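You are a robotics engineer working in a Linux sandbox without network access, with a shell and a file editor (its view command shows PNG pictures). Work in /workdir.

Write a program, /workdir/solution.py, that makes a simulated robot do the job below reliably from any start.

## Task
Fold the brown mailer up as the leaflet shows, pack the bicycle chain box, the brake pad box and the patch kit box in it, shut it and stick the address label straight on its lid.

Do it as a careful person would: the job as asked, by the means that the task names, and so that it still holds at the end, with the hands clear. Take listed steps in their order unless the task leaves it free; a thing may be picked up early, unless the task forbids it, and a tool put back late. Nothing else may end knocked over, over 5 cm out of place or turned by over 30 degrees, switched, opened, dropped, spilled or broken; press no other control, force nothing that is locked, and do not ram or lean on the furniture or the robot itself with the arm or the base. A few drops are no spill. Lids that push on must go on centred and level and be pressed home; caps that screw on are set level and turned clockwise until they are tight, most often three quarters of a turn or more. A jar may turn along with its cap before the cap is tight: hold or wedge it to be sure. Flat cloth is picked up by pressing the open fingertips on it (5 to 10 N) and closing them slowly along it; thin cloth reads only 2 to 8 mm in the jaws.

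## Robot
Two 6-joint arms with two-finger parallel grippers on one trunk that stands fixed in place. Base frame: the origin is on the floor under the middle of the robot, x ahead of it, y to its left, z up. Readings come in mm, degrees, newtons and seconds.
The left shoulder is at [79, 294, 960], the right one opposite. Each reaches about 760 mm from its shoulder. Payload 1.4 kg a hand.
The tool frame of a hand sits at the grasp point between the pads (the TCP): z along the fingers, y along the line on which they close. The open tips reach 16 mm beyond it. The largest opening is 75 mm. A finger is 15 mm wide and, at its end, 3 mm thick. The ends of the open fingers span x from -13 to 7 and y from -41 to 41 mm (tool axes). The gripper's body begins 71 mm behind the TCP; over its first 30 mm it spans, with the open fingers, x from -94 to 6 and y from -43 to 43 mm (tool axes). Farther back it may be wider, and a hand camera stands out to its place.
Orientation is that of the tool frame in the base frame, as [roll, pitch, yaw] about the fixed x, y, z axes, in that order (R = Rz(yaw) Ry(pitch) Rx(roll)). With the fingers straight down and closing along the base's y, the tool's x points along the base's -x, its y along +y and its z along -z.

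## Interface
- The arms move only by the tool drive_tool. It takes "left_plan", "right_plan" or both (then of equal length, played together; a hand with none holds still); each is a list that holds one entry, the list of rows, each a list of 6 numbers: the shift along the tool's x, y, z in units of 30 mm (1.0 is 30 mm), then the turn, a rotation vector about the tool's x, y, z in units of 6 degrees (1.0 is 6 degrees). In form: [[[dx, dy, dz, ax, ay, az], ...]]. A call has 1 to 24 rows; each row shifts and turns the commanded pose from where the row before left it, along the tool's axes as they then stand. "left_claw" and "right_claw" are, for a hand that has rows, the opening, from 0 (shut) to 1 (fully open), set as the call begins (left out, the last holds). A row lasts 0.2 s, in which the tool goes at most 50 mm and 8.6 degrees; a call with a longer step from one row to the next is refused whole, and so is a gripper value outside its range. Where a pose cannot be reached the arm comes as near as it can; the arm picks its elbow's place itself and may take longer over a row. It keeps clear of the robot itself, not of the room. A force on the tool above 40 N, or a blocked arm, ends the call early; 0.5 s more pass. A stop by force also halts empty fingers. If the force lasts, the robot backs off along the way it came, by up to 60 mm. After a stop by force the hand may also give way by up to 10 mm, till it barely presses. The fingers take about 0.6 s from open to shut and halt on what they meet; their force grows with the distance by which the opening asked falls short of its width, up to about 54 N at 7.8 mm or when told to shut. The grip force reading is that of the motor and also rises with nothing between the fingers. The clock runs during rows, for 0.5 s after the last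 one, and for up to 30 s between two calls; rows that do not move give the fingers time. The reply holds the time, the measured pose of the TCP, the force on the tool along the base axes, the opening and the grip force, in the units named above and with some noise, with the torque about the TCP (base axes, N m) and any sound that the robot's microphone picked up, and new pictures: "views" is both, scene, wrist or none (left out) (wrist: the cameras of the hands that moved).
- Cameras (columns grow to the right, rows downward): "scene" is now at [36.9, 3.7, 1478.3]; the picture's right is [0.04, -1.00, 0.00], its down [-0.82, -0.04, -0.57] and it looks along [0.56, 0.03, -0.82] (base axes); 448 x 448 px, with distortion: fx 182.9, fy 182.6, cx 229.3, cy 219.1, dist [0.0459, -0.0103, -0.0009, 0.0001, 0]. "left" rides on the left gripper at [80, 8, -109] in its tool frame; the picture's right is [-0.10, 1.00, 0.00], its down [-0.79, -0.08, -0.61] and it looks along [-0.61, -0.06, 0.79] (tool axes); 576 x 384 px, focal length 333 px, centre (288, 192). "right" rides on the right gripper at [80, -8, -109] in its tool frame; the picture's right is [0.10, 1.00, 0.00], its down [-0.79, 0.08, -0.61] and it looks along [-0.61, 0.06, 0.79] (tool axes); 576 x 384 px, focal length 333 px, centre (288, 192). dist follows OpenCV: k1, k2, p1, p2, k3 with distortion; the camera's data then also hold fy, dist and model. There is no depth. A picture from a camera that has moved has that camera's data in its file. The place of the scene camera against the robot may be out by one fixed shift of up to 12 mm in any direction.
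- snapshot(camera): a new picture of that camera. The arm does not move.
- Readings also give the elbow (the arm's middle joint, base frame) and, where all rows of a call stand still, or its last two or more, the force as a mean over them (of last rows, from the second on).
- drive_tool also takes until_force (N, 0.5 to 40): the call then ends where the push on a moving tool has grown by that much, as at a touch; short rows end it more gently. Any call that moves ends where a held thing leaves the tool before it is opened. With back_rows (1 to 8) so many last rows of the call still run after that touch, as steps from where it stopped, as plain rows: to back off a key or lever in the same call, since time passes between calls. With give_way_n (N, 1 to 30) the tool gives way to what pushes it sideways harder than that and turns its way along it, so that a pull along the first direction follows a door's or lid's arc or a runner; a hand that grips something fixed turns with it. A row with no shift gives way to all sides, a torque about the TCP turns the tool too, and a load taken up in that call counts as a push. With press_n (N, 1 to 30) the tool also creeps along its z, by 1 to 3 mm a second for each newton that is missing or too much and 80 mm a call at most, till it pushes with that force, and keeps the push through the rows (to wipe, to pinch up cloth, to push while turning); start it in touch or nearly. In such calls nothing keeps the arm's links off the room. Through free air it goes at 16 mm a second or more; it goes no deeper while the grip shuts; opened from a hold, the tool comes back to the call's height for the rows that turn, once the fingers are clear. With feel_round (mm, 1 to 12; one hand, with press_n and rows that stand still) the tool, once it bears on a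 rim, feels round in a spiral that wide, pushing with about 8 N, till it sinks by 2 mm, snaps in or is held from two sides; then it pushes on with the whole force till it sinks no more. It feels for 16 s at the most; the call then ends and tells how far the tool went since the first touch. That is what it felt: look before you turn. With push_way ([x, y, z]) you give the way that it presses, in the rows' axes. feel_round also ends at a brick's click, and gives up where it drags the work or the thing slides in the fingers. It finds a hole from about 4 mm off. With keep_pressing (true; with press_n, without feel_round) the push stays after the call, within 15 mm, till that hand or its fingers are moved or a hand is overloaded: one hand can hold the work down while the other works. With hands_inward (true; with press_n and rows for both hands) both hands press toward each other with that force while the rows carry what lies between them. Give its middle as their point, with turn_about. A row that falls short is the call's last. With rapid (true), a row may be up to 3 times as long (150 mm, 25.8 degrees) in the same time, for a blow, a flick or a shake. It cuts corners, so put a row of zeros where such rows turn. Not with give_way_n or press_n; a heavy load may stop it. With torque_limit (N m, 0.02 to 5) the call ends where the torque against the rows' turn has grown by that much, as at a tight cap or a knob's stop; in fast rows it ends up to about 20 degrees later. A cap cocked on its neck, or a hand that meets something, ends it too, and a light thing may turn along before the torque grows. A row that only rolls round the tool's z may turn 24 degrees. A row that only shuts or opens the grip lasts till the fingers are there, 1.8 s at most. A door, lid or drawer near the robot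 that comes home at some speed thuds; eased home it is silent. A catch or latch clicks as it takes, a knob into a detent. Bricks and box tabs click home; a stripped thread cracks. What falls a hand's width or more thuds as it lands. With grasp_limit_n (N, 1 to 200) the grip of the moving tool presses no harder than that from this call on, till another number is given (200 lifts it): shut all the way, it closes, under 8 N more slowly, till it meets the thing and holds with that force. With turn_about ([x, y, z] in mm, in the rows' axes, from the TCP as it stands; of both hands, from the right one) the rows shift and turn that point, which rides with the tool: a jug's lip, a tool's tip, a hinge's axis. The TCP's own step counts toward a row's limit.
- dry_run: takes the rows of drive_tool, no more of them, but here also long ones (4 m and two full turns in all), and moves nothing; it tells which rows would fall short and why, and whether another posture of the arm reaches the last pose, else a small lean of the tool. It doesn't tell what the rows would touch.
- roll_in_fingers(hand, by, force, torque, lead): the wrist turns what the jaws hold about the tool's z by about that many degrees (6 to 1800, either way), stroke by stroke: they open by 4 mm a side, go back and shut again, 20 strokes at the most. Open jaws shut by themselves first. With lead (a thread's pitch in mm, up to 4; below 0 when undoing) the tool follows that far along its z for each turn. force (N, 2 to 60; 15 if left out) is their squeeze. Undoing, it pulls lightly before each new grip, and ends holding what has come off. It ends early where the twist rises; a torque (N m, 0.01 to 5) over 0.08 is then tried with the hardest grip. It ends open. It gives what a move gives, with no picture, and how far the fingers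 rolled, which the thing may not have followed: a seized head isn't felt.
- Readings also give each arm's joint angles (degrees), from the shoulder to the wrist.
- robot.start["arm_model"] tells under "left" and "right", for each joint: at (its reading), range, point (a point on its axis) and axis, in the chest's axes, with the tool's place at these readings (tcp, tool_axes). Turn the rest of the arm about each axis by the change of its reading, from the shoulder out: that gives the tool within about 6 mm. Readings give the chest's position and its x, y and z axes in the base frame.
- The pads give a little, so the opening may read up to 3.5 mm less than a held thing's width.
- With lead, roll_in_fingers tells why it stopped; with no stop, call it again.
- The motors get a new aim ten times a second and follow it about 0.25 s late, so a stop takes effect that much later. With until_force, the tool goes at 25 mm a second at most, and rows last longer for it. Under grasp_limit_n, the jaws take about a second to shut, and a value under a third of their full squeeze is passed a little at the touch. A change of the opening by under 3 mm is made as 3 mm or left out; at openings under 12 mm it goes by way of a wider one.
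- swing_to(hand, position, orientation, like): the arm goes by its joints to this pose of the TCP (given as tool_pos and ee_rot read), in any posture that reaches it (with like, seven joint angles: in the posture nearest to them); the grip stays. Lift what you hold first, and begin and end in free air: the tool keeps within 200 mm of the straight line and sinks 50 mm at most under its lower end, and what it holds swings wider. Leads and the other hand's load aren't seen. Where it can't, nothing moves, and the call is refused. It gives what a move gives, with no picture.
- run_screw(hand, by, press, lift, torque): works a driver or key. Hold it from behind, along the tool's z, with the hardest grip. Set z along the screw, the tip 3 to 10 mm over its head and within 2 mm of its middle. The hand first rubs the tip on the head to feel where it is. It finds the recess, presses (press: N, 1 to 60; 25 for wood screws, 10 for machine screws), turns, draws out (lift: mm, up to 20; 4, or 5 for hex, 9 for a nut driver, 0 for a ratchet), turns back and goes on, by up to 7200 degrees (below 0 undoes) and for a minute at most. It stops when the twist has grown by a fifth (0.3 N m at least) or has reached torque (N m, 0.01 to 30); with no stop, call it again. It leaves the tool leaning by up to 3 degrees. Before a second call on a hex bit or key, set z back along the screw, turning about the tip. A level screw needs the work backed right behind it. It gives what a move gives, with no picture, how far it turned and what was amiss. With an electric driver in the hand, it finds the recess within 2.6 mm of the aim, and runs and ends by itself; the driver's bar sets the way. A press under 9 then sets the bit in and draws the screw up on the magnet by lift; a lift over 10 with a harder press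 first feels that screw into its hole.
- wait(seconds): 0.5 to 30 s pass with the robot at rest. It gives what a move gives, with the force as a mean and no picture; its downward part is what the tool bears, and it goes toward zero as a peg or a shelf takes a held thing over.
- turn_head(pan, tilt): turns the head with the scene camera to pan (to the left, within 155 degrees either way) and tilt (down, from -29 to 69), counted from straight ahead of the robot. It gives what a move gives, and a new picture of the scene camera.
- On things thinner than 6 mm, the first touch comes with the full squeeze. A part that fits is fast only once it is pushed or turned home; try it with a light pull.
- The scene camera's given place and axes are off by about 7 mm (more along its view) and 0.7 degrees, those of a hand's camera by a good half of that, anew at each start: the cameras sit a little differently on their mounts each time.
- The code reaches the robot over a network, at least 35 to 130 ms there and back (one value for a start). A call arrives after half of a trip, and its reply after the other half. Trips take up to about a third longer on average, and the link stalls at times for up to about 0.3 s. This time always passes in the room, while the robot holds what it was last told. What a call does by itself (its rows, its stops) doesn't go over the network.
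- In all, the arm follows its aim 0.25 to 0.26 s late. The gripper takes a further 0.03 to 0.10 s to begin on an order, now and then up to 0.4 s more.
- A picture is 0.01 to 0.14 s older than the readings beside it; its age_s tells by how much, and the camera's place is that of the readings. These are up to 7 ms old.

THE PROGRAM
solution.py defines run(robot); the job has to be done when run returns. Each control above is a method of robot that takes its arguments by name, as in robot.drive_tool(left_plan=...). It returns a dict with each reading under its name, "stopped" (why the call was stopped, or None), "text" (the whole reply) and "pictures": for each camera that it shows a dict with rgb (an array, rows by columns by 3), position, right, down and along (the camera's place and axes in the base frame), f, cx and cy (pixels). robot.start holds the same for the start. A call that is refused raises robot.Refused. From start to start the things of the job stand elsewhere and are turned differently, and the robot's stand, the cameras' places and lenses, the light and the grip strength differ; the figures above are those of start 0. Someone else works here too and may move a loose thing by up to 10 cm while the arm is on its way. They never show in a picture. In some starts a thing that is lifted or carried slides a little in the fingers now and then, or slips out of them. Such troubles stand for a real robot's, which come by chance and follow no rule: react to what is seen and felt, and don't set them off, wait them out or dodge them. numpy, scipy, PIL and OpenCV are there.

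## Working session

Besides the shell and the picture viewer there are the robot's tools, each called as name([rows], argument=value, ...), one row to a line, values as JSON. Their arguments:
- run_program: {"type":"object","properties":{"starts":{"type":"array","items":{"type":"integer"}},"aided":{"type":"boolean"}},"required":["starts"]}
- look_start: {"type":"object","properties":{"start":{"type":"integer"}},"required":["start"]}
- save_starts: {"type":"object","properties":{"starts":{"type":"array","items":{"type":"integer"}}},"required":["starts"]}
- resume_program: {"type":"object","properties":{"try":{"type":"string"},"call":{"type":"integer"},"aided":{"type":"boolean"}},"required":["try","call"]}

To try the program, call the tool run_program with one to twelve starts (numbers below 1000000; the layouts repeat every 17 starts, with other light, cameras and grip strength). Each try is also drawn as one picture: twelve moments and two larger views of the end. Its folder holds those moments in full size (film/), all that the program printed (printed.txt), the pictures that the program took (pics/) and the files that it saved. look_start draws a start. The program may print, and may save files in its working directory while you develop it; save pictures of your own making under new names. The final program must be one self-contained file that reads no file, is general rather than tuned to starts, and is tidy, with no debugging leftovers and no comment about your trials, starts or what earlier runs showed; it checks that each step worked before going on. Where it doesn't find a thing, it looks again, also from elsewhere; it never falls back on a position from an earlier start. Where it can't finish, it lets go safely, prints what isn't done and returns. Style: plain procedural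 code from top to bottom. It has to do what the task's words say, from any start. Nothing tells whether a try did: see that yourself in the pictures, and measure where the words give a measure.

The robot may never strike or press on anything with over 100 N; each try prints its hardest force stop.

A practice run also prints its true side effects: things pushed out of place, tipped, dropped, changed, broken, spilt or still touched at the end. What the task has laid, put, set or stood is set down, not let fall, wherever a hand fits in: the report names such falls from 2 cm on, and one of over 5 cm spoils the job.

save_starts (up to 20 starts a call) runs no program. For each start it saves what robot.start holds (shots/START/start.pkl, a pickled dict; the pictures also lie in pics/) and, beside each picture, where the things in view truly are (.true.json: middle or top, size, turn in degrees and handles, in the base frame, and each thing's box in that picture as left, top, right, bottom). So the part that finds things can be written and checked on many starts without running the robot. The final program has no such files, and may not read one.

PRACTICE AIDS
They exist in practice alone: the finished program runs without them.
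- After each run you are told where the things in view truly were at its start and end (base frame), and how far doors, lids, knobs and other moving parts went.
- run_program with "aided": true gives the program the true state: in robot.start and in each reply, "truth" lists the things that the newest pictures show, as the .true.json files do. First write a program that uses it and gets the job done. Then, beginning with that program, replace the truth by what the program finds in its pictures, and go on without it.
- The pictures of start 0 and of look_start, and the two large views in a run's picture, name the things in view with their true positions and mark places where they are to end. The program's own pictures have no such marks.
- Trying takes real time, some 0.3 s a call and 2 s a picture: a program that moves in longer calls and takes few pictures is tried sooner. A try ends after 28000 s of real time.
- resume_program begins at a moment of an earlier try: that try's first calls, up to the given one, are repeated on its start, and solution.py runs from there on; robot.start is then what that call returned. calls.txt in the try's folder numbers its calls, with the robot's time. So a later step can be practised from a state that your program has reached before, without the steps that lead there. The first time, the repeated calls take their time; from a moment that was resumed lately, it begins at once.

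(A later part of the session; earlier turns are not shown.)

```bash
cd /workdir; cat final/b_vision.py final/d_looking.py
```

```text
#: Pictures. A view is a picture with the camera's true pose ('R', 'eye') and the maps made from it
CAMERA_MOUNT = {hand: (np.array([80, 8*SIDE[hand], -110.]), Rotation.from_matrix([[-.0975*SIDE[hand], -.7869, -.6093], [.9952, -.0771*SIDE[hand], -.0596*SIDE[hand]], [0, -.6122, .7907]]).as_matrix()) for hand in HANDS}
def project(view, points):
    """Pixel coordinates of points in the room."""
    local = (points-view['eye'])@view['R']; xy = local[..., :2]/np.maximum(local[..., 2:], 5.)
    if 'dist' in view:
        k1, k2, p1, p2, k3 = view['dist']; x = xy[..., 0]; y = xy[..., 1]; r2 = np.minimum(x*x+y*y, 4); gain = 1+r2*(k1+r2*(k2+r2*k3))
        xy = np.stack([x*gain+2*p1*x*y+p2*(r2+2*x*x), y*gain+p1*(r2+2*y*y)+2*p2*x*y], -1)
    return xy*[view['f'], view.get('fy', view['f'])]+[view['cx']-.5, view['cy']-.5]
def nudged(view, change):
    """The view with its camera turned about its own axes and shifted."""
    return dict(view, R=view['R']@turn(change[:3]), eye=view['eye']+change[3:])
def sample(image, pixels, order=1): return map_coordinates(image, [pixels[..., 1], pixels[..., 0]], order=order, cval=0)
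def paint(image, pixels, value): cv2.fillPoly(image, [np.rint(np.clip(pixels, -4000, 4000)*16).astype(np.int32)], value, cv2.LINE_8, 4)
def hull(pixels): return cv2.convexHull(pixels.astype(np.float32))[:, 0]
def make_view(picture, R, eye, parts):
    """Adds the camera's pose, a mask of what the arms leave free, and maps of brownness and shade to a picture."""
    view = dict(picture, R=R, eye=eye); rgb = cv2.GaussianBlur(picture['rgb'].astype(np.float32), (0, 0), .6); total = rgb.sum(2)+30
    free = np.ones(total.shape, np.float32); corners = np.array([(x, y, 0) for x in (-1, 1) for y in (-1, 1)])@R.T
    for points, radius in parts:
        ahead = points[(points-eye)@R[:, 2] > 20+radius]
        if len(ahead): paint(free, hull(project(view, (ahead[:, None]+corners*(radius+2.5)).reshape(-1, 3))), 0)
    red, green, blue = rgb.transpose(2, 0, 1); red = np.maximum(red, (red > 245)*(1.55*green-.55*blue))
    brown = (red-blue-2*np.maximum(red-2*green+blue-.06*total, 0))/np.minimum(total, 450)
    grey = brown[(free > 0) & (total > 230) & (abs(brown) < .08)]; brown -= np.percentile(grey, 40) if len(grey) > 500 else 0
    card = np.clip((brown-.065)/.035, -1, 1); dark = (total < 150) & (cv2.dilate(card, np.ones((7, 7))) < 1)
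    view.update(colour=rgb/total[..., None], open=free, free=free*~dark, brown=brown, card=card*free*~dark, shade=np.log(total))
    return view
def edge_samples(spacing=7.):
    """Points along the panels' edges: the panel's number, the point, the edge's direction and its outward normal."""
    rows = []
    for number, outline in enumerate(OUTLINES):
        for a, b in zip(outline, np.roll(outline, -1, 0)):
            length = norm(b-a); along = unit(b-a)
            if length > 10: rows += [(number, *(a+s*along), *along, *cross(along, Z)) for s in np.linspace(3, length-3, max(2, int(length/spacing)))]
    rows = np.array(rows)
    return rows[:, 0].astype(int), rows[:, 1:4], rows[:, 4:7], rows[:, 7:]
def flat_map():
    """The number of the panel at each mm of the flat blank."""
    numbers = np.full((520, 520), -1, np.int32)
    for number, outline in enumerate(OUTLINES): paint(numbers, outline[:, :2]+260, number)
    return numbers
EDGE_PANEL, EDGE_POINT, EDGE_ALONG, EDGE_OUT = edge_samples()
FLAT_MAP = flat_map()
def cast(poses, eye, targets):
    """The first panel (or -1) on the ray to each target, and the share of the way at which it lies."""
    R, t = poses; origin = np.einsum('pij,pi->pj', R, eye-t)[:, None]; rays = (targets-eye)@R
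    share = -origin[..., 2]/(rays[..., 2]+1e-9); cell = np.clip(origin[..., :2]+share[..., None]*rays[..., :2]+260.5, 0, 519).astype(int)
    share = np.where((FLAT_MAP[cell[..., 1], cell[..., 0]] == np.arange(len(R))[:, None]) & (share > 0), share, np.inf)
    return np.where(np.isfinite(share.min(0)), share.argmin(0), -1), share.min(0)
def carried(poses, panels, points): return np.einsum('nij,nj->ni', poses[0][panels], points)+poses[1][panels]
def visible_edges(view, poses):
    """The edge samples that the camera sees: panel, flat point, pixel, normal in the picture, and whether the card ends there."""
    R = poses[0][EDGE_PANEL]; points = carried(poses, EDGE_PANEL, EDGE_POINT); rays = points-view['eye']; far = np.linalg.norm(rays, axis=1)
    outward = np.einsum('nij,nj->ni', R, EDGE_OUT); across = np.cross(np.einsum('nij,nj->ni', R, EDGE_ALONG), rays); sideways = np.linalg.norm(across, axis=1)
    across *= (np.sign((across*outward).sum(1))/(sideways+1e-9))[:, None]
    seen = (cast(poses, view['eye'], points-outward)[1] > 1-6/far) & (sideways > .3*far) & (rays@view['R'][:, 2] > 40)
    beyond, share = cast(poses, view['eye'], points+across*(2+2*far/view['f'])[:, None]); ends = beyond < 0
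    seen &= ends | (abs((poses[0][beyond, :, 2]*R[:, :, 2]).sum(1)) < .85) | (abs(share-1)*far > 15)
    flat = EDGE_POINT+np.outer(ends*np.sign((across*R[:, :, 2]).sum(1)), Z*CARD/2); points = carried(poses, EDGE_PANEL, flat)
    pixels = project(view, points); along = project(view, points+np.einsum('nij,nj->ni', R, EDGE_ALONG))-pixels; normals = along[:, ::-1]*[1, -1]
    normals *= (np.sign((normals*(project(view, points+across)-pixels)).sum(1))/(np.linalg.norm(normals, axis=1)+1e-9))[:, None]
    seen &= (sample(view['free'], pixels+3*normals, 0) > 0) & (sample(view['free'], pixels-3*normals, 0) > 0)
    return EDGE_PANEL[seen], flat[seen], pixels[seen], normals[seen], ends[seen]
def edge_strength(view, pixels, normals, ends, span):
    """How strong an edge is at each offset along the normals: the card's end by colour, a fold by shade."""
    offsets = np.arange(-span-3, span+3.1, .5); line = pixels[:, None]+normals[:, None]*offsets[:, None]
    brown = np.clip(sample(view['brown'], line), -.02, .26); shade = sample(view['shade'], line); free = sample(view['free'], line, 0)
    steps = abs(shade[:, 3:]-shade[:, :-3]); folds = (steps[:, 2:-7]+steps[:, 4:-5]+steps[:, 5:-4]+steps[:, 7:-2])/4
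    strength = np.where(ends[:, None], (brown[:, 3:-9]-brown[:, 9:-3])/.12, folds/.14)
    return offsets[6:-6], strength*free[:, 2:-10]*free[:, 10:-2]
def silhouette(view, poses):
    image = np.zeros(view['card'].shape, np.uint8)
    for R, t, outline in zip(*poses, OUTLINES): paint(image, project(view, outline@R.T+t), 1)
    return image
def likeness(views, place, angles, folds=True):
    """How well the mailer in this state explains the views, in square centimetres of card."""
    poses = panel_poses(place, angles); total = 0.
    for view in views:
        total += cv2.sumElems(view['card']*silhouette(view, poses))[0]*(norm(poses[1][0]-view['eye'])/view['f']/10)**2
        if folds and 'dist' not in view:
            _, _, pixels, normals, ends = visible_edges(view, poses); strength = edge_strength(view, pixels, normals, ends, 1.5)[1].max(1, initial=0)
            total += .6*(np.minimum(strength, 1)-.45).sum()
    return total
def search_place(views, place, angles, steps):
    """Climbs to the place at which the mailer's silhouette fits best."""
    place = np.array(place, float); best = likeness(views, place, angles, False)
    for step in steps:
        for _ in range(6):
            trials = [place+sign*step*way for way in (X, Y, .4*Z) for sign in (-1, 1)]; scores = [likeness(views, trial, angles, False) for trial in trials]
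            if max(scores) <= best: break
            best = max(scores); place = trials[np.argmax(scores)]
    return place
def search_angles(views, place, angles, expected, names, offsets):
    """Tries each named fold at the offsets from its angle and keeps the best, leaning to what is expected."""
    angles = dict(angles)
    for name in names:
        low, high = (0, 50) if name == 'floor' else (-30, 125); trials = [angles[name]]+[a for a in angles[name]+offsets if low <= a <= high]
        scores = [likeness(views, place, {**angles, name: a})-min(2.5, ((a-expected[name])/15)**2) for a in trials]
        angles[name] = trials[np.argmax(scores)]
    return angles
def fit_mailer(views, start, mean, covariance, spans):
    """Refines a state on the edges in the views. It holds the place, the fold angles and a change of each camera's pose.

    Returns the state, its covariance, the share of the visible outline that was found, and that outline's number of samples."""
    x = np.array(start, float); prior = np.linalg.inv(covariance)
    def misses(x):
        poses = panel_poses(x[:3], dict(zip(NAMES, x[3:20])))
        return np.concatenate([((project(nudged(view, change), carried(poses, panels, flat))-targets)*normals).sum(1) for view, change, (panels, flat, targets, normals) in zip(views, x[20:].reshape(-1, 6), matches)])
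    for span in spans:
        poses = panel_poses(x[:3], dict(zip(NAMES, x[3:20]))); matches = []; weights = []; outline = []
        for view, change in zip(views, x[20:].reshape(-1, 6)):
            panels, flat, pixels, normals, ends = visible_edges(nudged(view, change), poses); wide = 'dist' in view
            offsets, strength = edge_strength(view, pixels, normals, ends, max(2, span//2) if wide else span)
            best = (strength*(1-.4*(offsets/span)**2)).argmax(1); peak = strength[np.arange(len(best)), best]
            near = np.maximum(strength-.6*peak[:, None], 0)*(abs(offsets-offsets[best, None]) <= 1.5); offset = near@offsets/(near.sum(1)+1e-9)
            found = (peak > (.3 if wide else .45)) & (ends | (not wide))
            matches.append((panels[found], flat[found], (pixels+normals*offset[:, None])[found], normals[found]))
            weights.append(np.where(ends, .5, .15)[found]); outline.append((found & (abs(offset) < 2))[ends])
        miss = misses(x); slopes = np.stack([(misses(x+.01*e)-miss)/.01 for e in np.eye(len(x))], 1); step = 0*x
        for _ in range(6):
            weight = np.concatenate(weights)/(1+((miss+slopes@step)/(span/4))**2)
            covariance = np.linalg.inv(slopes.T@(slopes*weight[:, None])+prior); step = -covariance@(slopes.T@(weight*miss)+prior@(x-mean))
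        x = x+step
    outline = np.concatenate(outline)
    return x, covariance, outline.sum()/(len(outline)+5), len(outline)
def tip_corners(width): return np.array([[7.3, s*(width/2+2.2), 10.] for s in (-1, 1)])
def find_tips(picture, hand, width):
    """The pixels of the two fingertips' outer corners in a hand's own picture, or None."""
    grey = picture['rgb'].astype(np.float32).mean(2); eye, R = CAMERA_MOUNT[hand]; corners = []
    for side, (u, v) in zip((-1, 1), project(dict(picture, R=R, eye=eye), tip_corners(width)).astype(int)):
        window = cv2.resize(grey[v-30:v+50, u-45:u+45], None, fx=4, fy=4); light = np.median(window[:40]); dark = np.percentile(window[240:], 10)
        blobs = cv2.connectedComponents(cv2.morphologyEx((window < (light+dark)/2).astype(np.uint8), cv2.MORPH_OPEN, np.ones((9, 9))))[1]
        number = np.bincount(blobs[-1][blobs[-1] > 0], minlength=2).argmax(); finger = blobs == number; top = (finger.sum(1) >= 10).argmax()
        row = np.nonzero(finger[min(top+12, 319)])[0]
        if light < dark+60 or number == 0 or not 20 <= top <= 250 or not 18 < len(row) < 62: return None
        column = row[0] if side < 0 else row[-1]+1
        corners.append([u-45.5+column/4, v-30.5+(top+12)/4])
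    return np.array(corners)
def grid(xs, ys, z): return np.stack([*np.meshgrid(xs, ys, indexing='ij'), np.full((len(xs), len(ys)), z)], -1)
def table_edges(view):
    """x of the table's front edge and y of its right and left edges, from the scene view."""
    xs = np.arange(150, 460, 2.); shade = sample(view['shade'], project(view, grid(xs, np.arange(-200, 260, 10.), TABLE)))
    front = xs[4:-4][np.median(shade[8:]-shade[:-8], 1).argmax()]
    ys = np.arange(-720, 780, 4.); pixels = project(view, grid(front+np.arange(200, 460, 10.), ys, TABLE)); shade = sample(view['shade'], pixels)
    free = sample(view['open'], pixels, 0); steps = ((shade[:, 4:]-shade[:, :-4]).clip(-.4, .4)*free[:, 4:]*free[:, :-4]).mean(0); ys = ys[2:-2]; width = 238
    right = ys[(steps[:-width]-steps[width:]).argmax()]
    return np.array([front, right, right+950])
def tint(view, channel):
    """How much one colour stands out from the other two, from 0 to 1."""
    colour = view['colour']; others = np.delete(colour, channel, 2)
    return np.clip((colour[..., channel]-others.max(2)-(channel == 0)*(others[..., 0]-others[..., 1]).clip(0)*1.5-.03)/.1, 0, 1)*(view['shade'] > 4.4)
def rectangle(size, count=10):
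    """Points on the sides of a rectangle about the origin, and their outward normals."""
    along = np.linspace(-.45, .45, count)[:, None]; sides = ((X, Y), (-X, Y), (Y, X), (-Y, X))
    return np.vstack([(out/2+along*way)*[size[0], size[1], 0] for out, way in sides]), np.repeat([out for out, way in sides], count, 0)
def fit_block(view, guess, size, base, contrast):
    """Searches round a guess for a block that stands at the height base. Returns its place and the share of its outline found."""
    points, normals = rectangle(size); place = np.array([*guess[:2], 0.]); pixel = norm([*guess[:2], base]-view['eye'])/view['f']
    for step, turns, gap in ((6, np.arange(0, 180, 10), 6), (2, np.arange(-12, 13, 3), 3), (.7, np.arange(-4, 5), 1.5)):
        shifts = np.arange(-4, 5)*step; gap = max(gap, 1.3*pixel); trials = place+np.stack(np.meshgrid(shifts, shifts, turns), -1).reshape(-1, 3)
        R = Rotation.from_euler('z', trials[:, 2:], degrees=True).as_matrix().transpose(0, 2, 1); rim = points@R+(trials*[1, 1, 0])[:, None]; out = normals@R
        rim[..., 2] = base+size[2]*(((view['eye']-rim)*out).sum(2) < 0); inner = project(view, rim-gap*out); outer = project(view, rim+gap*out)
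        seen = sample(view['open'], inner, 0)*sample(view['open'], outer, 0); scores = (contrast(inner, outer)*seen).sum(1)/(.6*seen.sum(1)+.4*len(points)); best = trials[scores.argmax()]
        weights = np.exp((scores-scores.max())/.02)*(abs(trials-best) <= [2*step, 2*step, 10]).all(1); place = weights@trials/weights.sum()
    return place, scores.max()
def peaks_of(values, points, width):
    """The three points round which a square of this many samples holds the most."""
    values = cv2.blur(values.astype(np.float32), (width, width)); peaks = []
    while len(peaks) < 3 and values.max() > .03:
        distance = np.linalg.norm(points-points.reshape(-1, 3)[values.argmax()], axis=2)
        peaks.append(points[(values > .8*values.max()) & (distance < 50)].mean(0)); values[distance < 90] = 0
    return peaks
def best_of(fits): return max(fits, key=lambda fit: fit[1], default=(None, 0))
def spot_box(view, channel, size, base, points):
    """A coloured box among the points: its place and the share of its outline found."""
    colour = tint(view, channel)*view['open']
    def contrast(inner, outer):
        coloured = sample(colour, inner); beside = sample(colour, outer); white = (sample(view['shade'], inner)-sample(view['shade'], outer))/.15
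        return np.maximum(coloured, white.clip(0, .9)*(sample(view['brown'], inner) < .05))-beside
    return best_of(fit_block(view, peak, size, base, contrast) for peak in peaks_of(sample(colour, project(view, points)), points, 14))
def spot_label(view, size, points):
    """The white label on its dark dispenser among the points: its place and the share of its outline found."""
    pixels = project(view, points); shade = sample(view['shade'], pixels); free = sample(view['open'], pixels, 0)
    if free.sum() < 100: return None, 0
    level = np.percentile(shade[free > 0], 70); dark = cv2.blur((shade < level-.45)*free, (40, 40))
    white = (shade > level-.05)*free*(sample(view['brown'], pixels) < .06)*np.minimum(dark*3, 1)
    def contrast(inner, outer): return ((sample(view['shade'], inner)-sample(view['shade'], outer))/.5).clip(-1, 1)
    near = cv2.blur(white.astype(np.float32), (14, 14))*(1-cv2.blur((shade > level-.2)*1., (34, 34)))
    return best_of(fit_block(view, peak, size, points[0, 0, 2], contrast) for peak in peaks_of(near, points, 3))
#: Looking. One Kalman filter holds the errors of both hands and of the scene camera, and the mailer's place
PARTS = {'left': slice(0, 15), 'right': slice(15, 30), 'scene': slice(30, 36)}
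PLACE = slice(36, 39)
HAND_DOUBT = [.6, .8, .8, 2.5, 2.5, 2.5, .4, .4, .4, 5, 5, 6, 5, 4, 3]
WALL_STATES = ((0, 0, 0), (0, 8, 14), (30, 35, 20), (52, 50, 45), (65, 65, 70), (90, 83, 97))
def begin(robot):
    S.update(robot=robot, read=robot.start, clicks=0, things={}, packed=[], seated=[], labelled=False, held={}, carried={}, place=None, table=np.array([250., -450, 500]), angles=dict.fromkeys(NAMES, 0.))
    S['error'] = {name: np.zeros(part.stop-part.start) for name, part in PARTS.items()}
    S['doubt'] = np.diag(np.square(HAND_DOUBT*2+[.7, .7, .7, 8, 8, 10]+[50, 50, 20.]))
    S['command'] = {hand: read_pose(hand) for hand in HANDS}
    S['load'] = {hand: np.zeros((0, 3)) for hand in HANDS}
def camera_pose(shot, error):
    """The true axes and place of the camera that took a shot, given its errors."""
    if shot['camera'] == 'scene': return np.array([shot['right'], shot['down'], shot['along']]).T@turn(error[:3]), shot['position']+error[3:]
    p, R = truly(shot['camera'], shot['arms'][shot['camera']][0], error); eye, axes = CAMERA_MOUNT[shot['camera']]
    return R@axes@turn(error[6:9]), p+R@(eye+error[9:12])
def shoot(camera):
    picture = S['robot'].snapshot(camera=camera)['pictures'][camera]
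    return dict(picture, camera=camera, arms={hand: (read_pose(hand), width_of(hand)) for hand in HANDS})
def view_of(shot):
    parts = [part for hand, (pose, width) in shot['arms'].items() for part in arm_parts(hand, truly(hand, pose), width)]
    return make_view(shot, *camera_pose(shot, S['error'][shot['camera']]), parts)
def observe(views, place, angles, place_doubt, angle_doubt, spans=(9, 6, 4, 3), least=.6):
    """Fits the mailer, starting from place and angles, and takes a good fit into the filter. Returns the share found and the samples."""
    doubt = S['doubt'].copy(); jump = place-S['place']; jump[2] = wrap(jump[2])
    doubt[PLACE, PLACE] += np.diag(np.square(place_doubt)+(norm(jump[:2]) > 8)*jump**2)
    slopes = np.zeros((20+6*len(views), 39)); slopes[:3, PLACE] = np.eye(3); noise = [1e-3]*3+[max(angle_doubt[name], .01) for name in NAMES]
    for i, view in enumerate(views):
        error = S['error'][view['camera']]; noise += [.02]*3+[.1]*3 if view['camera'] == 'scene' else [.3]*3+[.8]*3
        for j, e in enumerate(np.eye(len(error))):
            R, eye = camera_pose(view, error+.05*e); slopes[20+6*i:26+6*i, PARTS[view['camera']].start+j] = np.r_[turn_of(view['R'].T@R), eye-view['eye']]/.05
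    prior = slopes@doubt@slopes.T+np.diag(np.square(noise)); rest = np.r_[[angles[name] for name in NAMES], np.zeros(6*len(views))]; mean = np.r_[place-jump, rest]
    x, covariance, share, count = fit_mailer(views, np.r_[place, rest], mean, prior, spans)
    if share >= least:
        gain = doubt@slopes.T@np.linalg.inv(prior); change = gain@(x-mean); S['doubt'] = doubt+gain@(covariance-prior)@gain.T
        S['place'] = np.array([x[0], x[1], wrap(x[2]+90)-90]); S['angles'] = dict(zip(NAMES, x[3:20]))
        for name, part in PARTS.items(): S['error'][name] = S['error'][name]+change[part]
    return share, count
def doubts(fold, tilt=0.): return {**dict.fromkeys(NAMES, fold), 'floor': tilt}
def scene_view(): return view_of(shoot('scene'))
def find_mailer():
    """Searches the whole table for the mailer with the scene camera, the hands out of the way."""
    for aside in (0, 1, 2):
        for hand in HANDS:
            if aside: travel(hand, moved(PARK[hand], np.array([-20*aside, 25*aside*SIDE[hand], 50*aside])))
            else: park(hand)
        view = scene_view(); S['table'] = table_edges(view); front, right, left = S['table']
        trials = [(x, y, yaw) for x in np.arange(front+60, front+330, 45) for y in np.arange(right+200, left-150, 45) for yaw in range(-260, 90, 20)]
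        scores = np.array([likeness([view], trial, S['angles']) for trial in trials])
        places = [search_place([view], trials[i], S['angles'], (16, 8, 4, 2)) for i in np.argsort(-scores)[:8]]
        S['place'] = max(places, key=lambda place: likeness([view], place, S['angles']))
        share = observe([view], S['place'], S['angles'], (40, 40, 20), doubts(.5), least=.35)[0]; LOG('found', S['place'], S['table'], share)
        if share >= .35: return
    require(False, 'the mailer was not found')
def viewpoint(hand, target, yaw, pitch, roll, distance):
    """A pose whose camera sees the target beside the fingers. The hand leans and turns more where it needs the room."""
    options = []; blocks = fixed_blocks(); other = other_arm(hand)
    for aside in (0, 15, 30, 45):
        for more in (0, 5, 10, 15, 20, 25, 30, -5, -10, -15, -20):
            R = rot_z(-SIDE[hand]*(yaw+aside))@rot_y(-pitch-more)@rot_x(SIDE[hand]*roll)@DOWN
            p = target-R@(unit([-.42, 0, .9])*distance+CAMERA_MOUNT[hand][0]); pose = (np.array([p[0], p[1], max(p[2], target[2]+60)]), R); arm = beads(hand, pose, 75)
            options.append((min(reach(hand, pose), distance_to(blocks, *arm)/5, gap_between(arm, other)/4), pose))
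            if options[-1][0] >= 6: return pose
    return max(options, key=lambda option: option[0])[1]
def fit_camera_mount(hand, shots):
    """Finds where a camera sits on its hand from where it sees the fingertips."""
    tips = [(shot, find_tips(shot, hand, shot['arms'][hand][1])) for shot in shots]; tips = [(shot, found) for shot, found in tips if found is not None]; eye, R = CAMERA_MOUNT[hand]
    def misses(x):
        seen = [project(dict(shot, R=R@turn(x[:3]), eye=eye+x[3:]), tip_corners(shot['arms'][hand][1]))-found for shot, found in tips]
        return np.r_[np.ravel(seen)/.8, x/HAND_DOUBT[6:12]]
    fit = least_squares(misses, np.zeros(6), loss='soft_l1'); part = slice(PARTS[hand].start+6, PARTS[hand].start+12)
    S['error'][hand][6:12] = fit.x; S['doubt'][part, part] = np.linalg.inv(fit.jac.T@fit.jac); LOG('mount', hand, [int(shot['arms'][hand][1]) for shot, found in tips], fit.x, abs(fit.fun).max())
def calibrate():
    """Learns each arm's errors from pictures of the flat blank in varied postures."""
    shots = []
    for hand in HANDS:
        for yaw, pitch, roll, distance, claw in ((0, 5, 0, 350, 75), (75, 5, 0, 330, 0), (10, 15, -30, 330, 75), (45, 25, 15, 320, 0), (0, 35, 0, 260, 75), (0, 20, -42, 250, 0), (90, 35, 10, 270, 40)):
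            travel(hand, viewpoint(hand, spot(hand, (0, 15, 0)), yaw, pitch, roll, distance)); grip(hand, claw, 3); shots.append(shoot(hand))
        park(hand); fit_camera_mount(hand, [shot for shot in shots if shot['camera'] == hand])
    doubt = S['doubt'].copy(); first = S['place']; shots.append(shoot('scene'))
    for _ in range(2):
        S['doubt'] = doubt.copy(); S['place'] = first; good = []
        for shot in shots:
            view = view_of(shot)
            for steps in ((), (8, 4, 2), (32, 16, 8, 4, 2)):
                place = search_place([view], S['place'], S['angles'], steps)
                if observe([view], place, dict.fromkeys(NAMES, 0.), (.1, .1, .05), doubts(.3), (20, 14, 9, 6, 4, 3), .72)[0] >= .72:
                    good.append(shot['camera'])
                    break
    LOG('errors', len(good), *S['error'].values(), S['place'])
    require(min(good.count(hand) for hand in HANDS) >= 3, 'the cameras could not be calibrated on the blank')
def read_mailer(views, expected):
    """Searches place and fold angles in the views, starting from what was seen last and from what is expected now."""
    expected = {**S['angles'], **expected}; names = [name for name in NAMES if name != 'floor' or expected['floor'] > 1]; starts = []
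    for angles in (expected, S['angles']):
        place = search_place(views, S['place'], angles, (32, 16, 8, 4, 2)); starts.append((likeness(views, place, angles), place, angles))
    _, place, angles = max(starts, key=lambda start: start[0])
    for hand in HANDS:
        trials = [angles]+[{**angles, hand+' outer': outer, hand+' top': top, hand+' inner': inner} for outer, top, inner in WALL_STATES]
        angles = max(trials, key=lambda trial: likeness(views, place, trial)+3*(trial is angles))
    for offsets in (np.arange(-120, 121, 12), np.array([-8, -4, 4, 8])):
        angles = search_angles(views, place, angles, expected, names, offsets); place = search_place(views, place, angles, (4, 2, 1))
    return observe(views, place, angles, (10, 10, 5), {**doubts(6., 6.*('floor' in names)), 'lid': 3})[0]
def overlook(hand, yaw):
    """A view of the whole mailer or, while the other hand holds it, of this hand's half."""
    if OTHER[hand] in S['held']: return viewpoint(hand, spot(hand, (100, -5, 20)), yaw, 24, 0, 300)
    return viewpoint(hand, spot(hand, (0, 15, 40)), yaw, 12, 0, 340)
def look(expected=None, hands=HANDS):
    """Measures the mailer with the cameras of these hands; expected names the fold angles that should have changed."""
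    for attempt in range(3):
        before = S['angles']; S['angles'] = {**before, **(expected or {})}; shots = []
        for hand in hands:
            travel(hand, overlook(hand, 50-25*attempt), 0); shots.append(shoot(hand)); park(hand)
        S['angles'] = before; aimed = S['place']; share = read_mailer([view_of(shot) for shot in shots], expected or {}); LOG('look', share)
        if share >= .6 and norm((S['place']-aimed)[:2]) < 60: return
        if share >= .6: expected = None
        elif len(hands) == 2: find_mailer()
    require(False, 'the mailer could not be measured')
def sight(hand):
    """Checks from close by that the mailer still lies where it was seen, and refines where the hand is against it."""
    view = view_of(shoot(hand)); poses = panel_poses(S['place'], S['angles']); inside = view['card'][silhouette(view, poses) > 0]
    share, count = observe([view], S['place'], S['angles'], (1, 1, .5), doubts(2., 2.*(S['angles']['floor'] > 1)), (12, 9, 6, 4, 3), .65); LOG('sight', hand, share, count)
    require(share > .3 or count < 40 or (inside < 0).mean() < .15, 'the mailer is not where it was seen')
def table_grid(z, round_place=None):
    front, right, left = S['table']
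    if round_place is None: return grid(np.arange(front-10, front+470, 4.), np.arange(right, left-10, 4.), z)
    return grid(*[round_place[i]+np.arange(-150, 151, 4.) for i in (0, 1)], z)
def spot_thing(name, view, round_place=None):
    if name == 'label': return spot_label(view, LABEL_SIZE, table_grid(LABEL_HEIGHT, round_place))
    return spot_box(view, *BOXES[name], TABLE, table_grid(TABLE+15, round_place))
def nearer_hand(place): return 'left' if place[1] > 40 else 'right'
def keep_thing(name, place): S['things'][name] = np.array([place[0], place[1], wrap(place[2]+90, 180)-90])
def find_things(names):
    """Finds the boxes or the label roughly, from more and more places until all are seen well."""
    park(*HANDS); best = dict.fromkeys(names, .33); sweeps = [(hand, (x, y*SIDE[hand], TABLE)) for x, y in ((400, 360), (540, 300), (340, 200), (560, 100), (520, 440)) for hand in HANDS]
    for hand, target in [('scene', None), ('left', None), ('right', None)]+sweeps:
        unsure = [name for name in names if best[name] < (.7 if name == 'label' else .58)]
        if not unsure: return
        if target: travel(hand, viewpoint(hand, np.array(target), 0, 5, 0, 380), 0)
        view = view_of(shoot(hand))
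        for name in unsure:
            place, share = spot_thing(name, view)
            if share > best[name]: best[name] = share; keep_thing(name, place)
        if target: park(hand)
        LOG('things', hand, list(best.values()))
    require(min(best.values()) > .33, 'not found: '+', '.join(name for name in names if best[name] <= .33))
def look_at(hand, name):
    """Measures a box or the label from close by."""
    for attempt, (yaw, distance) in enumerate(((0, 290), (25, 330), (0, 310), (-25, 330))):
        if attempt == 2: find_things([name])
        place = S['things'][name]; height = LABEL_HEIGHT if name == 'label' else TABLE+15; heading = -SIDE[hand]*atan(place[1]-300*SIDE[hand], place[0]-60)
        travel(hand, viewpoint(hand, np.array([*place[:2], height]), heading+yaw, 15 if name == 'label' else 0, 0, distance), 0)
        seen, share = spot_thing(name, view_of(shoot(hand)), place); LOG('look at', name, seen, share)
        if share > .4: keep_thing(name, seen)
        if share > (.75 if name == 'label' else .6): return S['things'][name]
    require(False, 'the '+name+' could not be measured')
```

```bash
cd /workdir; cat final/e_walls.py final/f_sides.py
```

```text
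#: Holding the mailer down and moving it
TIP_EDGE = np.array([5, 0, 16.])
CREASES = {'front': np.array([0, -49.2, 1.5]), 'back': np.array([0, 49.2, 1.5]), 'side': np.array([88.4, 0, 1.5])}
def rising(wall, a):
    """The direction in which a wall points when it is folded up by a."""
    return {'front': -Y, 'back': Y, 'side': X}[wall]*cos(a)+Z*sin(a)
def blank(): return bool(max(S['angles']['front'], S['angles']['back']) < 25)
def expect(angles): S['angles'] = {**S['angles'], **angles}
def press(hand, point, R, force, tip=TIP, height=45):
    """Holds the mailer down at a point with the shut fingertips."""
    travel(hand, put(hand, point+height*Z, R, tip), 0); sight(hand); pose = put(hand, point, R, tip)
    go(hand, moved(pose, 8*Z), pose, pushing(hand, pose, -force*Z, tip), step=8, rest=1); S['held'][hand] = pose
def release(hand, height=50):
    pose = S['held'].pop(hand); go(hand, pose, moved(pose, height*Z), step=12)
def hold_flap(hand): press(hand, np.array([114, 12, 3]), facing(hand, (-.533, .308, -.788), (-.5, -.866, 0)), 28, height=25)
def hold_floor(hand): press(hand, np.array([23, -3, 3]), leaning(hand, 90, 35.5, 7), 22)
def slide(goal, force=8.):
    """Drags the mailer toward a place, at most 35 degrees round, with a fingertip of each hand."""
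    start = S['place']; change = (goal-start)*1.12; change[2] = np.clip(wrap(goal[2]-start[2])*1.12, -35, 35); change[:2] *= min(1, 150/(norm(change[:2])+1))
    midway = rot_z(-start[2]-change[2]/2); across = midway@-Y; across *= min(105, 72/(abs(across[1])+1e-9)); ahead = 18*midway@X
    if S['angles']['back'] > 20: across, ahead = 125*X, 0*X
    def touch(hand, share, R):
        place = start+change*share
        return with_tip(np.array([*place[:2], TABLE+CARD])+rot_z(place[2])@(ahead-SIDE[hand]*across), R)
    def room(turned):
        rooms = [7]
        for share in (0, .5, 1):
            poses = {hand: touch(hand, share, R) for hand, R in turned.items()}; arms = [beads(hand, moved(pose, 30*Z), 0) for hand, pose in poses.items()]
            rooms += [reach(hand, pose) for hand, pose in poses.items()]+[distance_to(blocks, *arm)/4 for arm in arms]+[gap_between(*arms)/3]
        return min(rooms)
    blocks = fixed_blocks()+box_blocks(); leans = [(near, out, yaw) for near in (0, 12, 24, 36) for out in (15, 25, 35) for yaw in (90, 60, 30)]
    turned = max(({hand: turn([-SIDE[hand]*out, -near, 0])@rot_z(-SIDE[hand]*yaw)@DOWN for hand in HANDS} for near, out, yaw in leans), key=room)
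    for hand, R in turned.items(): travel(hand, moved(touch(hand, 0, R), 45*Z), 0)
    sight('left'); count = int((norm(change[:2])+2.2*abs(change[2]))/10)+2; paths = {}
    for hand, R in turned.items():
        def dragging(share, pull):
            onward = touch(hand, share+.5, R)[0]-touch(hand, share-.5, R)[0]
            return pushing(hand, touch(hand, share, R), force*(.55*pull*unit(onward)*min(1, norm(onward)/10)-Z))
        poses = [moved(touch(hand, 0, R), z*Z) for z in (35, 25, 16, 8, 0)]+[dragging(0, 0)]*3+[dragging(share, 1) for share in np.linspace(0, 1, count)]
        poses += [dragging(1, 1), dragging(1, 0)]+[moved(touch(hand, 1, R), z*Z) for z in (0, 10, 25, 45)]
        rows = [reading_for(hand, pose) for pose in poses]; paths[hand] = [row for a, b in zip([S['command'][hand]]+rows, rows) for row in (between(a, b, .5), b)]
    drive(paths); S['place'] = start+change/1.12; park(*HANDS); look()
def misplaced(goal, distance=14, angle=4): return norm((S['place']-goal)[:2]) > distance or abs(wrap(S['place'][2]-goal[2])) > angle
def bring_to(goal, distance=14, angle=4):
    for _ in range(8):
        if not misplaced(goal, distance, angle): return
        slide(goal)
    require(not misplaced(goal, 2*distance, 2*angle), 'the mailer could not be moved to a place to work on it')
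#: The front and back walls. Card springs back by two fifths, so each crease is bent far past square
def tip_up():
    """With the back wall held down, lifts the front edge by friction so that the floor stays tilted."""
    hand = 'right'; force = 7.5; pivot = np.array([62, 49.2, 0])
    press('left', np.array([28, 96, 3]), facing('left', (-.761, -.204, -.616), X), 22, TIP_EDGE)
    R = facing(hand, (0, sin(6.5), -cos(6.5)), X); tip = finger(hand, R, 50, -Y)
    def arc(a, r): return put(hand, pivot+r*rising('front', a), R, tip)
    def push(a, r, inward, up): return pushing(hand, arc(a, r), way(hand, -inward*(rising('front', a)+.2*X)+up*rising('front', a+90)), tip)
    def radius(): return norm((got(hand, tip)-pivot)[1:])
    travel(hand, moved(arc(0, 162), 35*Z), 50); sight(hand)
    go(hand, moved(arc(0, 162), 6*Z), push(0, 162, 0, -2), step=8, rest=1)
    go(hand, push(0, 155, 1, -2), push(0, 155, .6*force, -2), step=6, rest=1)
    go(hand, push(0, radius(), force, -2), step=6, rest=1)
    for a in range(6, 47, 8): go(hand, push(a, radius(), force, 1.5 if a > 8 else .7), step=5)
    LOG('@tipped', hand, tip); pause(2); r = radius()
    go(hand, *[push(46-22*share, r, force*(1-share), 1.5*(1-share)) for share in (.25, .5, .75, 1)], arc(24, r+22), step=6)
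    look({'floor': 24}, (hand,))
def wall_hand(hand, along, slant): return facing(hand, -cos(slant)*along-sin(slant)*X, cos(slant)*X-sin(slant)*along)
def on_wall(hand, wall, a, out, up, slant):
    """The pose that pinches a wall folded by a, this far out to the side and up from its crease."""
    sideways = np.interp(a, [120, 160], [0, -25]); edge = cos(sideways)*X+sin(sideways)*rising(wall, a+90); along = rising(wall, a)
    return put(hand, CREASES[wall]+85*X+(out-85)*edge+up*along, facing(hand, -cos(slant)*along-sin(slant)*edge, cos(slant)*edge-sin(slant)*along))
def bend_pinched(hand, wall, hold, first, most, force, places):
    """Bends a pinched wall to the angle most and eases it back, moving the mailer through the two places meanwhile."""
    def bent(a, down): return pushing(hand, on_wall(hand, wall, a, *hold), -down*Z)
    def angle():
        normal = pose_of(hand)[1][:, 1]@axes_for(hand)
        return atan(-normal@rising(wall, 0), normal[2]) % 180
    start = S['place']; path = []; a = most
    for share in np.linspace(0, 1, 11):
        S['place'] = start+(places[0]-start)*min(1, 1.6*share); path.append(bent(first+(most-first)*share, force*share**2))
    go(hand, *path, twist=5, rest=1)
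    for _ in range(3):
        if abs(most-angle()) > 1.5: a += most-angle(); go(hand, bent(a, force), rest=1)
    LOG('@bent', hand, angle()); pause(3); path = []
    for share in np.linspace(0, 1, 8):
        S['place'] = places[0]+(places[1]-places[0])*max(0, 2*share-1); path.append(bent(a+(.585*most+2-a)*min(1, 1.3*share), 0))
    go(hand, *path, rest=1); relax(hand); grip(hand, 30, 3); withdraw(hand, 60)
def raise_walls():
    """Tilts the floor up, takes the front wall and stands the mailer on its back wall, which bends both creases."""
    bring_to(S['stages']['flat'], 12, 3); tip_up(); hand = 'right'; tilt = S['angles']['floor']
    require(tilt > 14, 'the front edge did not stay up')
    def carrying(a, wall=None):
        along = rising('front', np.interp(a, [20, 55, 90, 112], [45, 66, 92, 112]) if wall is None else wall)
        return put(hand, CREASES['back']+55*X+98.4*rising('front', a)+28*along, wall_hand(hand, along, 35))
    def taking(): return put(hand, CREASES['back']+55*X+126.4*rising('front', tilt), wall_hand(hand, rising('front', 48), 35))
    travel(hand, backed(taking(), 70), 40); sight(hand); go(hand, taking(), step=12); settle(hand, taking()); grip(hand, 0, 5)
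    track(hand, *[carrying(a) for a in (22, 34, 46, 58, 70, 80, 90, 98, 105, 105)]); LOG('@stood', hand); pause(3)
    ease(hand, *[carrying(a) for a in (95, 80, 66)], step=12); expect({'floor': 66})
    release('left', 20); go('left', put('left', (110, 96, 80), aim_of('left')[1], TIP_EDGE)); park('left')
    go(hand, *[carrying(a, 70) for a in (50, 35, 20, 10, 5)], step=12); S['place'] = S['stages']['stood']; expect({'floor': 0})
    go(hand, carrying(5, 70), carrying(0, 70), step=8, twist=3, rest=1)
    bend_pinched(hand, 'front', (55, 28, 35), 70, 85, 4, [S['place']]*2); expect({'front': 47, 'back': 50}); park(hand); look()
def fold_back():
    """Pinches the back wall by its left ear and bends it over."""
    bring_to(S['stages']['stood'], 35, 9); hand = 'left'; rest = S['angles']['back']; a = max(rest, 52); hold = (97, 42, 57)
    def taking(): return moved(on_wall(hand, 'back', a, *hold), way(hand, 80*(rising('back', rest)-rising('back', a)))*[1, 1, .3])
    travel(hand, backed(taking(), 50), 40); sight(hand); settle(hand, backed(taking(), 50)); track(hand, backed(taking(), 25), taking()); grip(hand, 0, 5)
    bend_pinched(hand, 'back', hold, a, 152, 7, [S['stages']['over'], S['stages']['work']-[-2, -4, 4]]); expect({'back': 84}); park(hand); look()
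def fold_front():
    """Pushes the front wall over with a fingertip while the other hand holds a side flap."""
    bring_to(S['stages']['work']); hold_flap('left'); hand = 'right'; R = wall_hand(hand, rising('front', 54), 25); first = min(S['angles']['front']-18, 70)
    def behind(a): return put(hand, CREASES['front']-45*X+46*rising('front', a)-4.5*rising('front', a+90), R)
    travel(hand, backed(behind(first), 50), 0); sight(hand); go(hand, behind(first), step=12)
    track(hand, *[behind(a) for a in np.linspace(first, 151, 9)[1:]]); arrive(hand, behind(151)); LOG('@front', hand); pause(3)
    ease(hand, *[behind(a) for a in np.linspace(151, 85, 6)[1:]], step=10); go(hand, behind(70), backed(behind(70), 50))
    expect({'front': 87, **{hand+' front ear': -13 for hand in HANDS}}); park(hand); release('left', 25); park('left'); look()
#: The ears. Each row of a table gives a fold angle and how the hand leans there
EAR_LEANS = {'back': [(20, 12, 43, 27), (60, -8, 44, 28), (100, -24, 47, 29), (135, -32, 48, 30)], 'front': [(0, -45, 42, 26), (70, -30, 48, 22), (145, -30, 50, 20)]}
def lean_from(table, hand, a):
    angles, *leans = zip(*table)
    return leaning(hand, *[np.interp(a, angles, column) for column in leans])
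def fold_ear(hand, wall):
    def behind(a):
        inward = rising(wall, S['angles'][wall]+90); outside = sin(a)*X-cos(a)*inward; R = lean_from(EAR_LEANS[wall], hand, a)
        return put(hand, CREASES[wall]+85*X+(26 if wall == 'back' else 15)*rising(wall, S['angles'][wall])+35*(cos(a)*X+sin(a)*inward)+1.5*outside, R, nose(hand, R, -outside))
    first = max(S['angles'][hand+' '+wall+' ear']-29, -38)
    travel(hand, backed(behind(first), 55), 0); sight(hand); go(hand, behind(first), step=12)
    go(hand, *[behind(a) for a in np.linspace(first+24, 131, 9)], step=5); track(hand, behind(146)); arrive(hand, behind(146), 2); LOG('@ear', hand); pause(2)
    ease(hand, *[behind(a) for a in (122, 98, 75)], step=10); go(hand, behind(60), backed(behind(60), 55)); expect({hand+' '+wall+' ear': 81})
def open_ears(hand): return [wall for wall in ('back', 'front') if S['angles'][hand+' '+wall+' ear'] < 58]
def fold_ears(hand):
    bring_to(S['stages']['work']); hold_flap(OTHER[hand])
    for wall in open_ears(hand): fold_ear(hand, wall)
    park(hand); release(OTHER[hand], 25); park(OTHER[hand]); look()
#: The side walls: outer wall, top strip and inner wall, whose tab locks in a slot of the floor
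ROLL = ((89, 78, 36), (89, 95, 35), (89, 112, 35), (89, 126, 36), (89, 138, 39), (89, 149, 42), (90, 158, 42))
def side_hand(hand, out, near=37): return facing(hand, (-sin(out)*cos(near), sin(near), -cos(out)*cos(near)), (-sin(out)*sin(near), -cos(near), -cos(out)*sin(near)))
def side_angles(hand): return [S['angles'][hand+' '+part] for part in ('outer', 'top', 'inner')]
def expect_side(hand, *angles): expect(dict(zip([hand+' '+part for part in ('outer', 'top', 'inner')], angles)))
def locked(hand):
    outer, top, inner = side_angles(hand)
    return outer > 82 and top+inner > 160
def catch_side(hand, force=6.):
    """Lifts the flat flap's edge by friction, so that it stays far enough off the table for a fingertip."""
    R = side_hand(hand, 6.5, 32); tip = finger(hand, R, 50, X)+5*X; pivot = np.array([147, -18, 0.])
    def ray(a): return rising('side', a)
    def arc(a, r): return put(hand, pivot+r*ray(a), R, tip)
    def push(a, r, load): return pushing(hand, arc(a, r), way(hand, load), tip)
    def polar():
        x, _, z = got(hand, tip)-pivot
        return atan(z, x), math.hypot(x, z)
    travel(hand, moved(arc(0, 67), 40*Z), 50); sight(hand)
    go(hand, moved(arc(0, 67), 6*Z), push(0, 67, -2*Z), step=8, rest=1)
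    go(hand, push(0, 59, -X-2*Z), push(0, 59, -.6*force*X-2*Z), step=6, rest=1)
    go(hand, push(0, polar()[1], -force*X-2*Z), step=6, rest=1)
    for _ in range(10):
        a, r = polar()
        if a > 30: break
        go(hand, push(max(a, 0)+(9 if a < 5 else 13 if a < 20 else 10), r, -force*ray(a+3)+(.7+a/22)*ray(a+90)), step=5)
    LOG('@caught', hand, tip); pause(1.5)
    go(hand, push(a-8, r, -.7*force*ray(a-8)), push(a-16, r, -.4*force*ray(a-16)), arc(a-22, r), arc(a-26, r+20), put(hand, (235, -18, 60), R, tip), step=7)
    look({hand+' top': 6, hand+' inner': 12}, (hand,))
def edge_of(hand):
    """Where the side flap's free edge is."""
    outer, top, inner = side_angles(hand)
    return CREASES['side']+55.2*rising('side', outer)+6.7*rising('side', outer+top)+53.5*rising('side', outer+top+inner)
def sweep_side(hand):
    """Goes under the lifted edge, raises the flap against the ears and pushes it over them, which breaks the top creases."""
    def at(x, z, out, width=0):
        R = side_hand(hand, out, np.interp(x, [100, 190], [30, 39]))
        return put(hand, (x, -3, z), R, finger(hand, R, width, -X))
    def arc(r, a, out): return at(88.4+r*cos(a), 1.5+r*sin(a), out)
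    travel(hand, at(219, 45, 48), 0); sight(hand); go(hand, at(215, 8, 48), at(197, 8, 48), step=10, rest=1)
    go(hand, arc(104, 14, 50), arc(98, 28, 50), arc(86, 44, 46), arc(76, 60, 38), arc(72, 76, 28), step=7, rest=1); settle(hand, arc(72, 82, 25)); LOG('@raised', hand)
    for x, z, width in ((86, 72, 0), (78, 70, 0), (71, 68, 14), (64, 66, 28), (56, 63, 36)): track(hand, at(x, z, 25, width), at(x, z, 25, width), claw=width, limit=11)
    LOG('@swept', hand); ease(hand, at(71, 70, 25, 36), at(80, 90, 25, 36), at(90, 125, 25, 36), step=8)
    look({hand+' top': 48, hand+' inner': 5}, (hand,))
def raise_side(hand):
    """Lifts the outer wall with one finger of the open hand, the other finger passing over the inner wall."""
    def under(r, a, out, width=75):
        R = side_hand(hand, out)
        return put(hand, CREASES['side']+r*rising('side', a), R, finger(hand, R, width, X))
    travel(hand, backed(under(72, 3, 50), 75), 75); sight(hand); go(hand, under(72, 3, 50), step=12, rest=1); LOG('@low', hand)
    track(hand, under(60, 3, 50), under(51, 4, 50), limit=8); arrive(hand, under(51, 4, 50), 2, 2, limit=8)
    track(hand, under(49, 14, 50), under(49, 26, 52), under(48, 42, 54), under(48, 58, 56), step=7, limit=10)
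    track(hand, under(48, 72, 58), under(48, 83, 58), limit=8); arrive(hand, under(48, 83, 58), 2, 2, limit=8)
    track(hand, under(43, 84, 54, 62), claw=62, rest=1, limit=8); LOG('@up', hand)
def rolling(hand, outer, fold, depth):
    """The pose and opening with one fingertip on the outer wall and one on the inner, depth mm past the top."""
    outside = CREASES['side']+38*rising('side', outer)+3.2*rising('side', outer-90)
    inside = CREASES['side']+55.2*rising('side', outer)+6.7*rising('side', outer+fold/2)+depth*rising('side', outer+fold)+3.2*rising('side', outer+fold-90)
    outside[2] = min(outside[2], inside[2]); span = inside-outside; width = norm(span)-3.4; R = side_hand(hand, atan(span[2], -span[0]), 40)
    return put(hand, outside+3*Y, R, finger(hand, R, width, X)), width
def roll_side(hand, stages):
    for stage in stages:
        pose, width = rolling(hand, *stage); track(hand, pose, claw=width, rest=1, limit=9)
    LOG('@rolled', hand)
def draw_walls(hand):
    """Presses on both ears of this side and closes the jaws a little, which draws the front and back walls upright."""
    R = leaning(hand, 90, 15, 1); x = 85+27*cos(np.mean([S['angles'][hand+' '+wall+' ear'] for wall in ('front', 'back')]))
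    def on_ears(inward, z, force): return pushing(hand, put(hand, (x-inward, 0, z), R), -force*Z)
    release(hand, 65); go(hand, put(hand, (x+10, -5, 90), R)); go(hand, on_ears(0, 70, 0), claw=66, rest=1); settle(hand, on_ears(0, 66, 0))
    go(hand, on_ears(0, 55, 0), on_ears(2, 54, 18), step=7, rest=1); S['held'][hand] = put(hand, (x, 0, 50), R)
    for width, z, inward in ((58, 53, 5), (51, 51, 8), (46, 50, 10)): go(hand, on_ears(inward, z, 18), claw=width, rest=1)
    LOG('@drawn', hand)
def lock_side(hand):
    """Squeezes the double wall shut and pushes its tab down into the slot. Returns whether the wall closed."""
    pose = rolling(hand, 90, 178, 41)[0]
    for _ in range(3):
        go(hand, pose, claw=0, rest=6, grasp_limit_n=200); LOG('@squeezed', hand); closed = width_of(hand) < 9.6
        if closed: break
        grip(hand, width_of(hand)+3, 3)
    if closed:
        for depth in (4, 8, 10): go(hand, moved(pose, -depth*Z), claw=0, rest=3, grasp_limit_n=8)
    relax(hand); grip(hand, 22, 3, grasp_limit_n=200); LOG('@locked', hand); withdraw(hand, 60)
    return closed
def fold_side(hand):
    holder = OTHER[hand]; bring_to(S['stages']['work'], 25, 7); hold_floor(holder)
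    for _ in range(3):
        if edge_of(hand)[2] < 11: catch_side(hand)
    require(edge_of(hand)[2] > 9, 'the side flap did not stay up')
    if sum(side_angles(hand)[1:]) < 45: sweep_side(hand)
    raise_side(hand); roll_side(hand, ROLL[:3])
    if not locked(holder): draw_walls(holder)
    roll_side(hand, ROLL[3:])
    if lock_side(hand): expect_side(hand, 90, 82, 98); expect({hand+' front ear': 90, hand+' back ear': 90})
    else: expect_side(hand, 65, 65, 70)
    park(hand); release(holder, 70); park(holder); look()
def seat_side(hand):
    """Presses on a double wall's top so that its tab goes fully home."""
    def above(z, force=0): return pushing(hand, put(hand, (84, 0, z), leaning(hand, 90, 0, 10)), -force*Z)
    travel(hand, above(80), 0); sight(hand); go(hand, above(68), rest=1); settle(hand, above(66))
    go(hand, above(60), above(58, 10), above(58, 20), step=6, rest=3); LOG('@seated', hand); go(hand, above(60), above(100), step=10); S['seated'].append(hand); park(hand)
```

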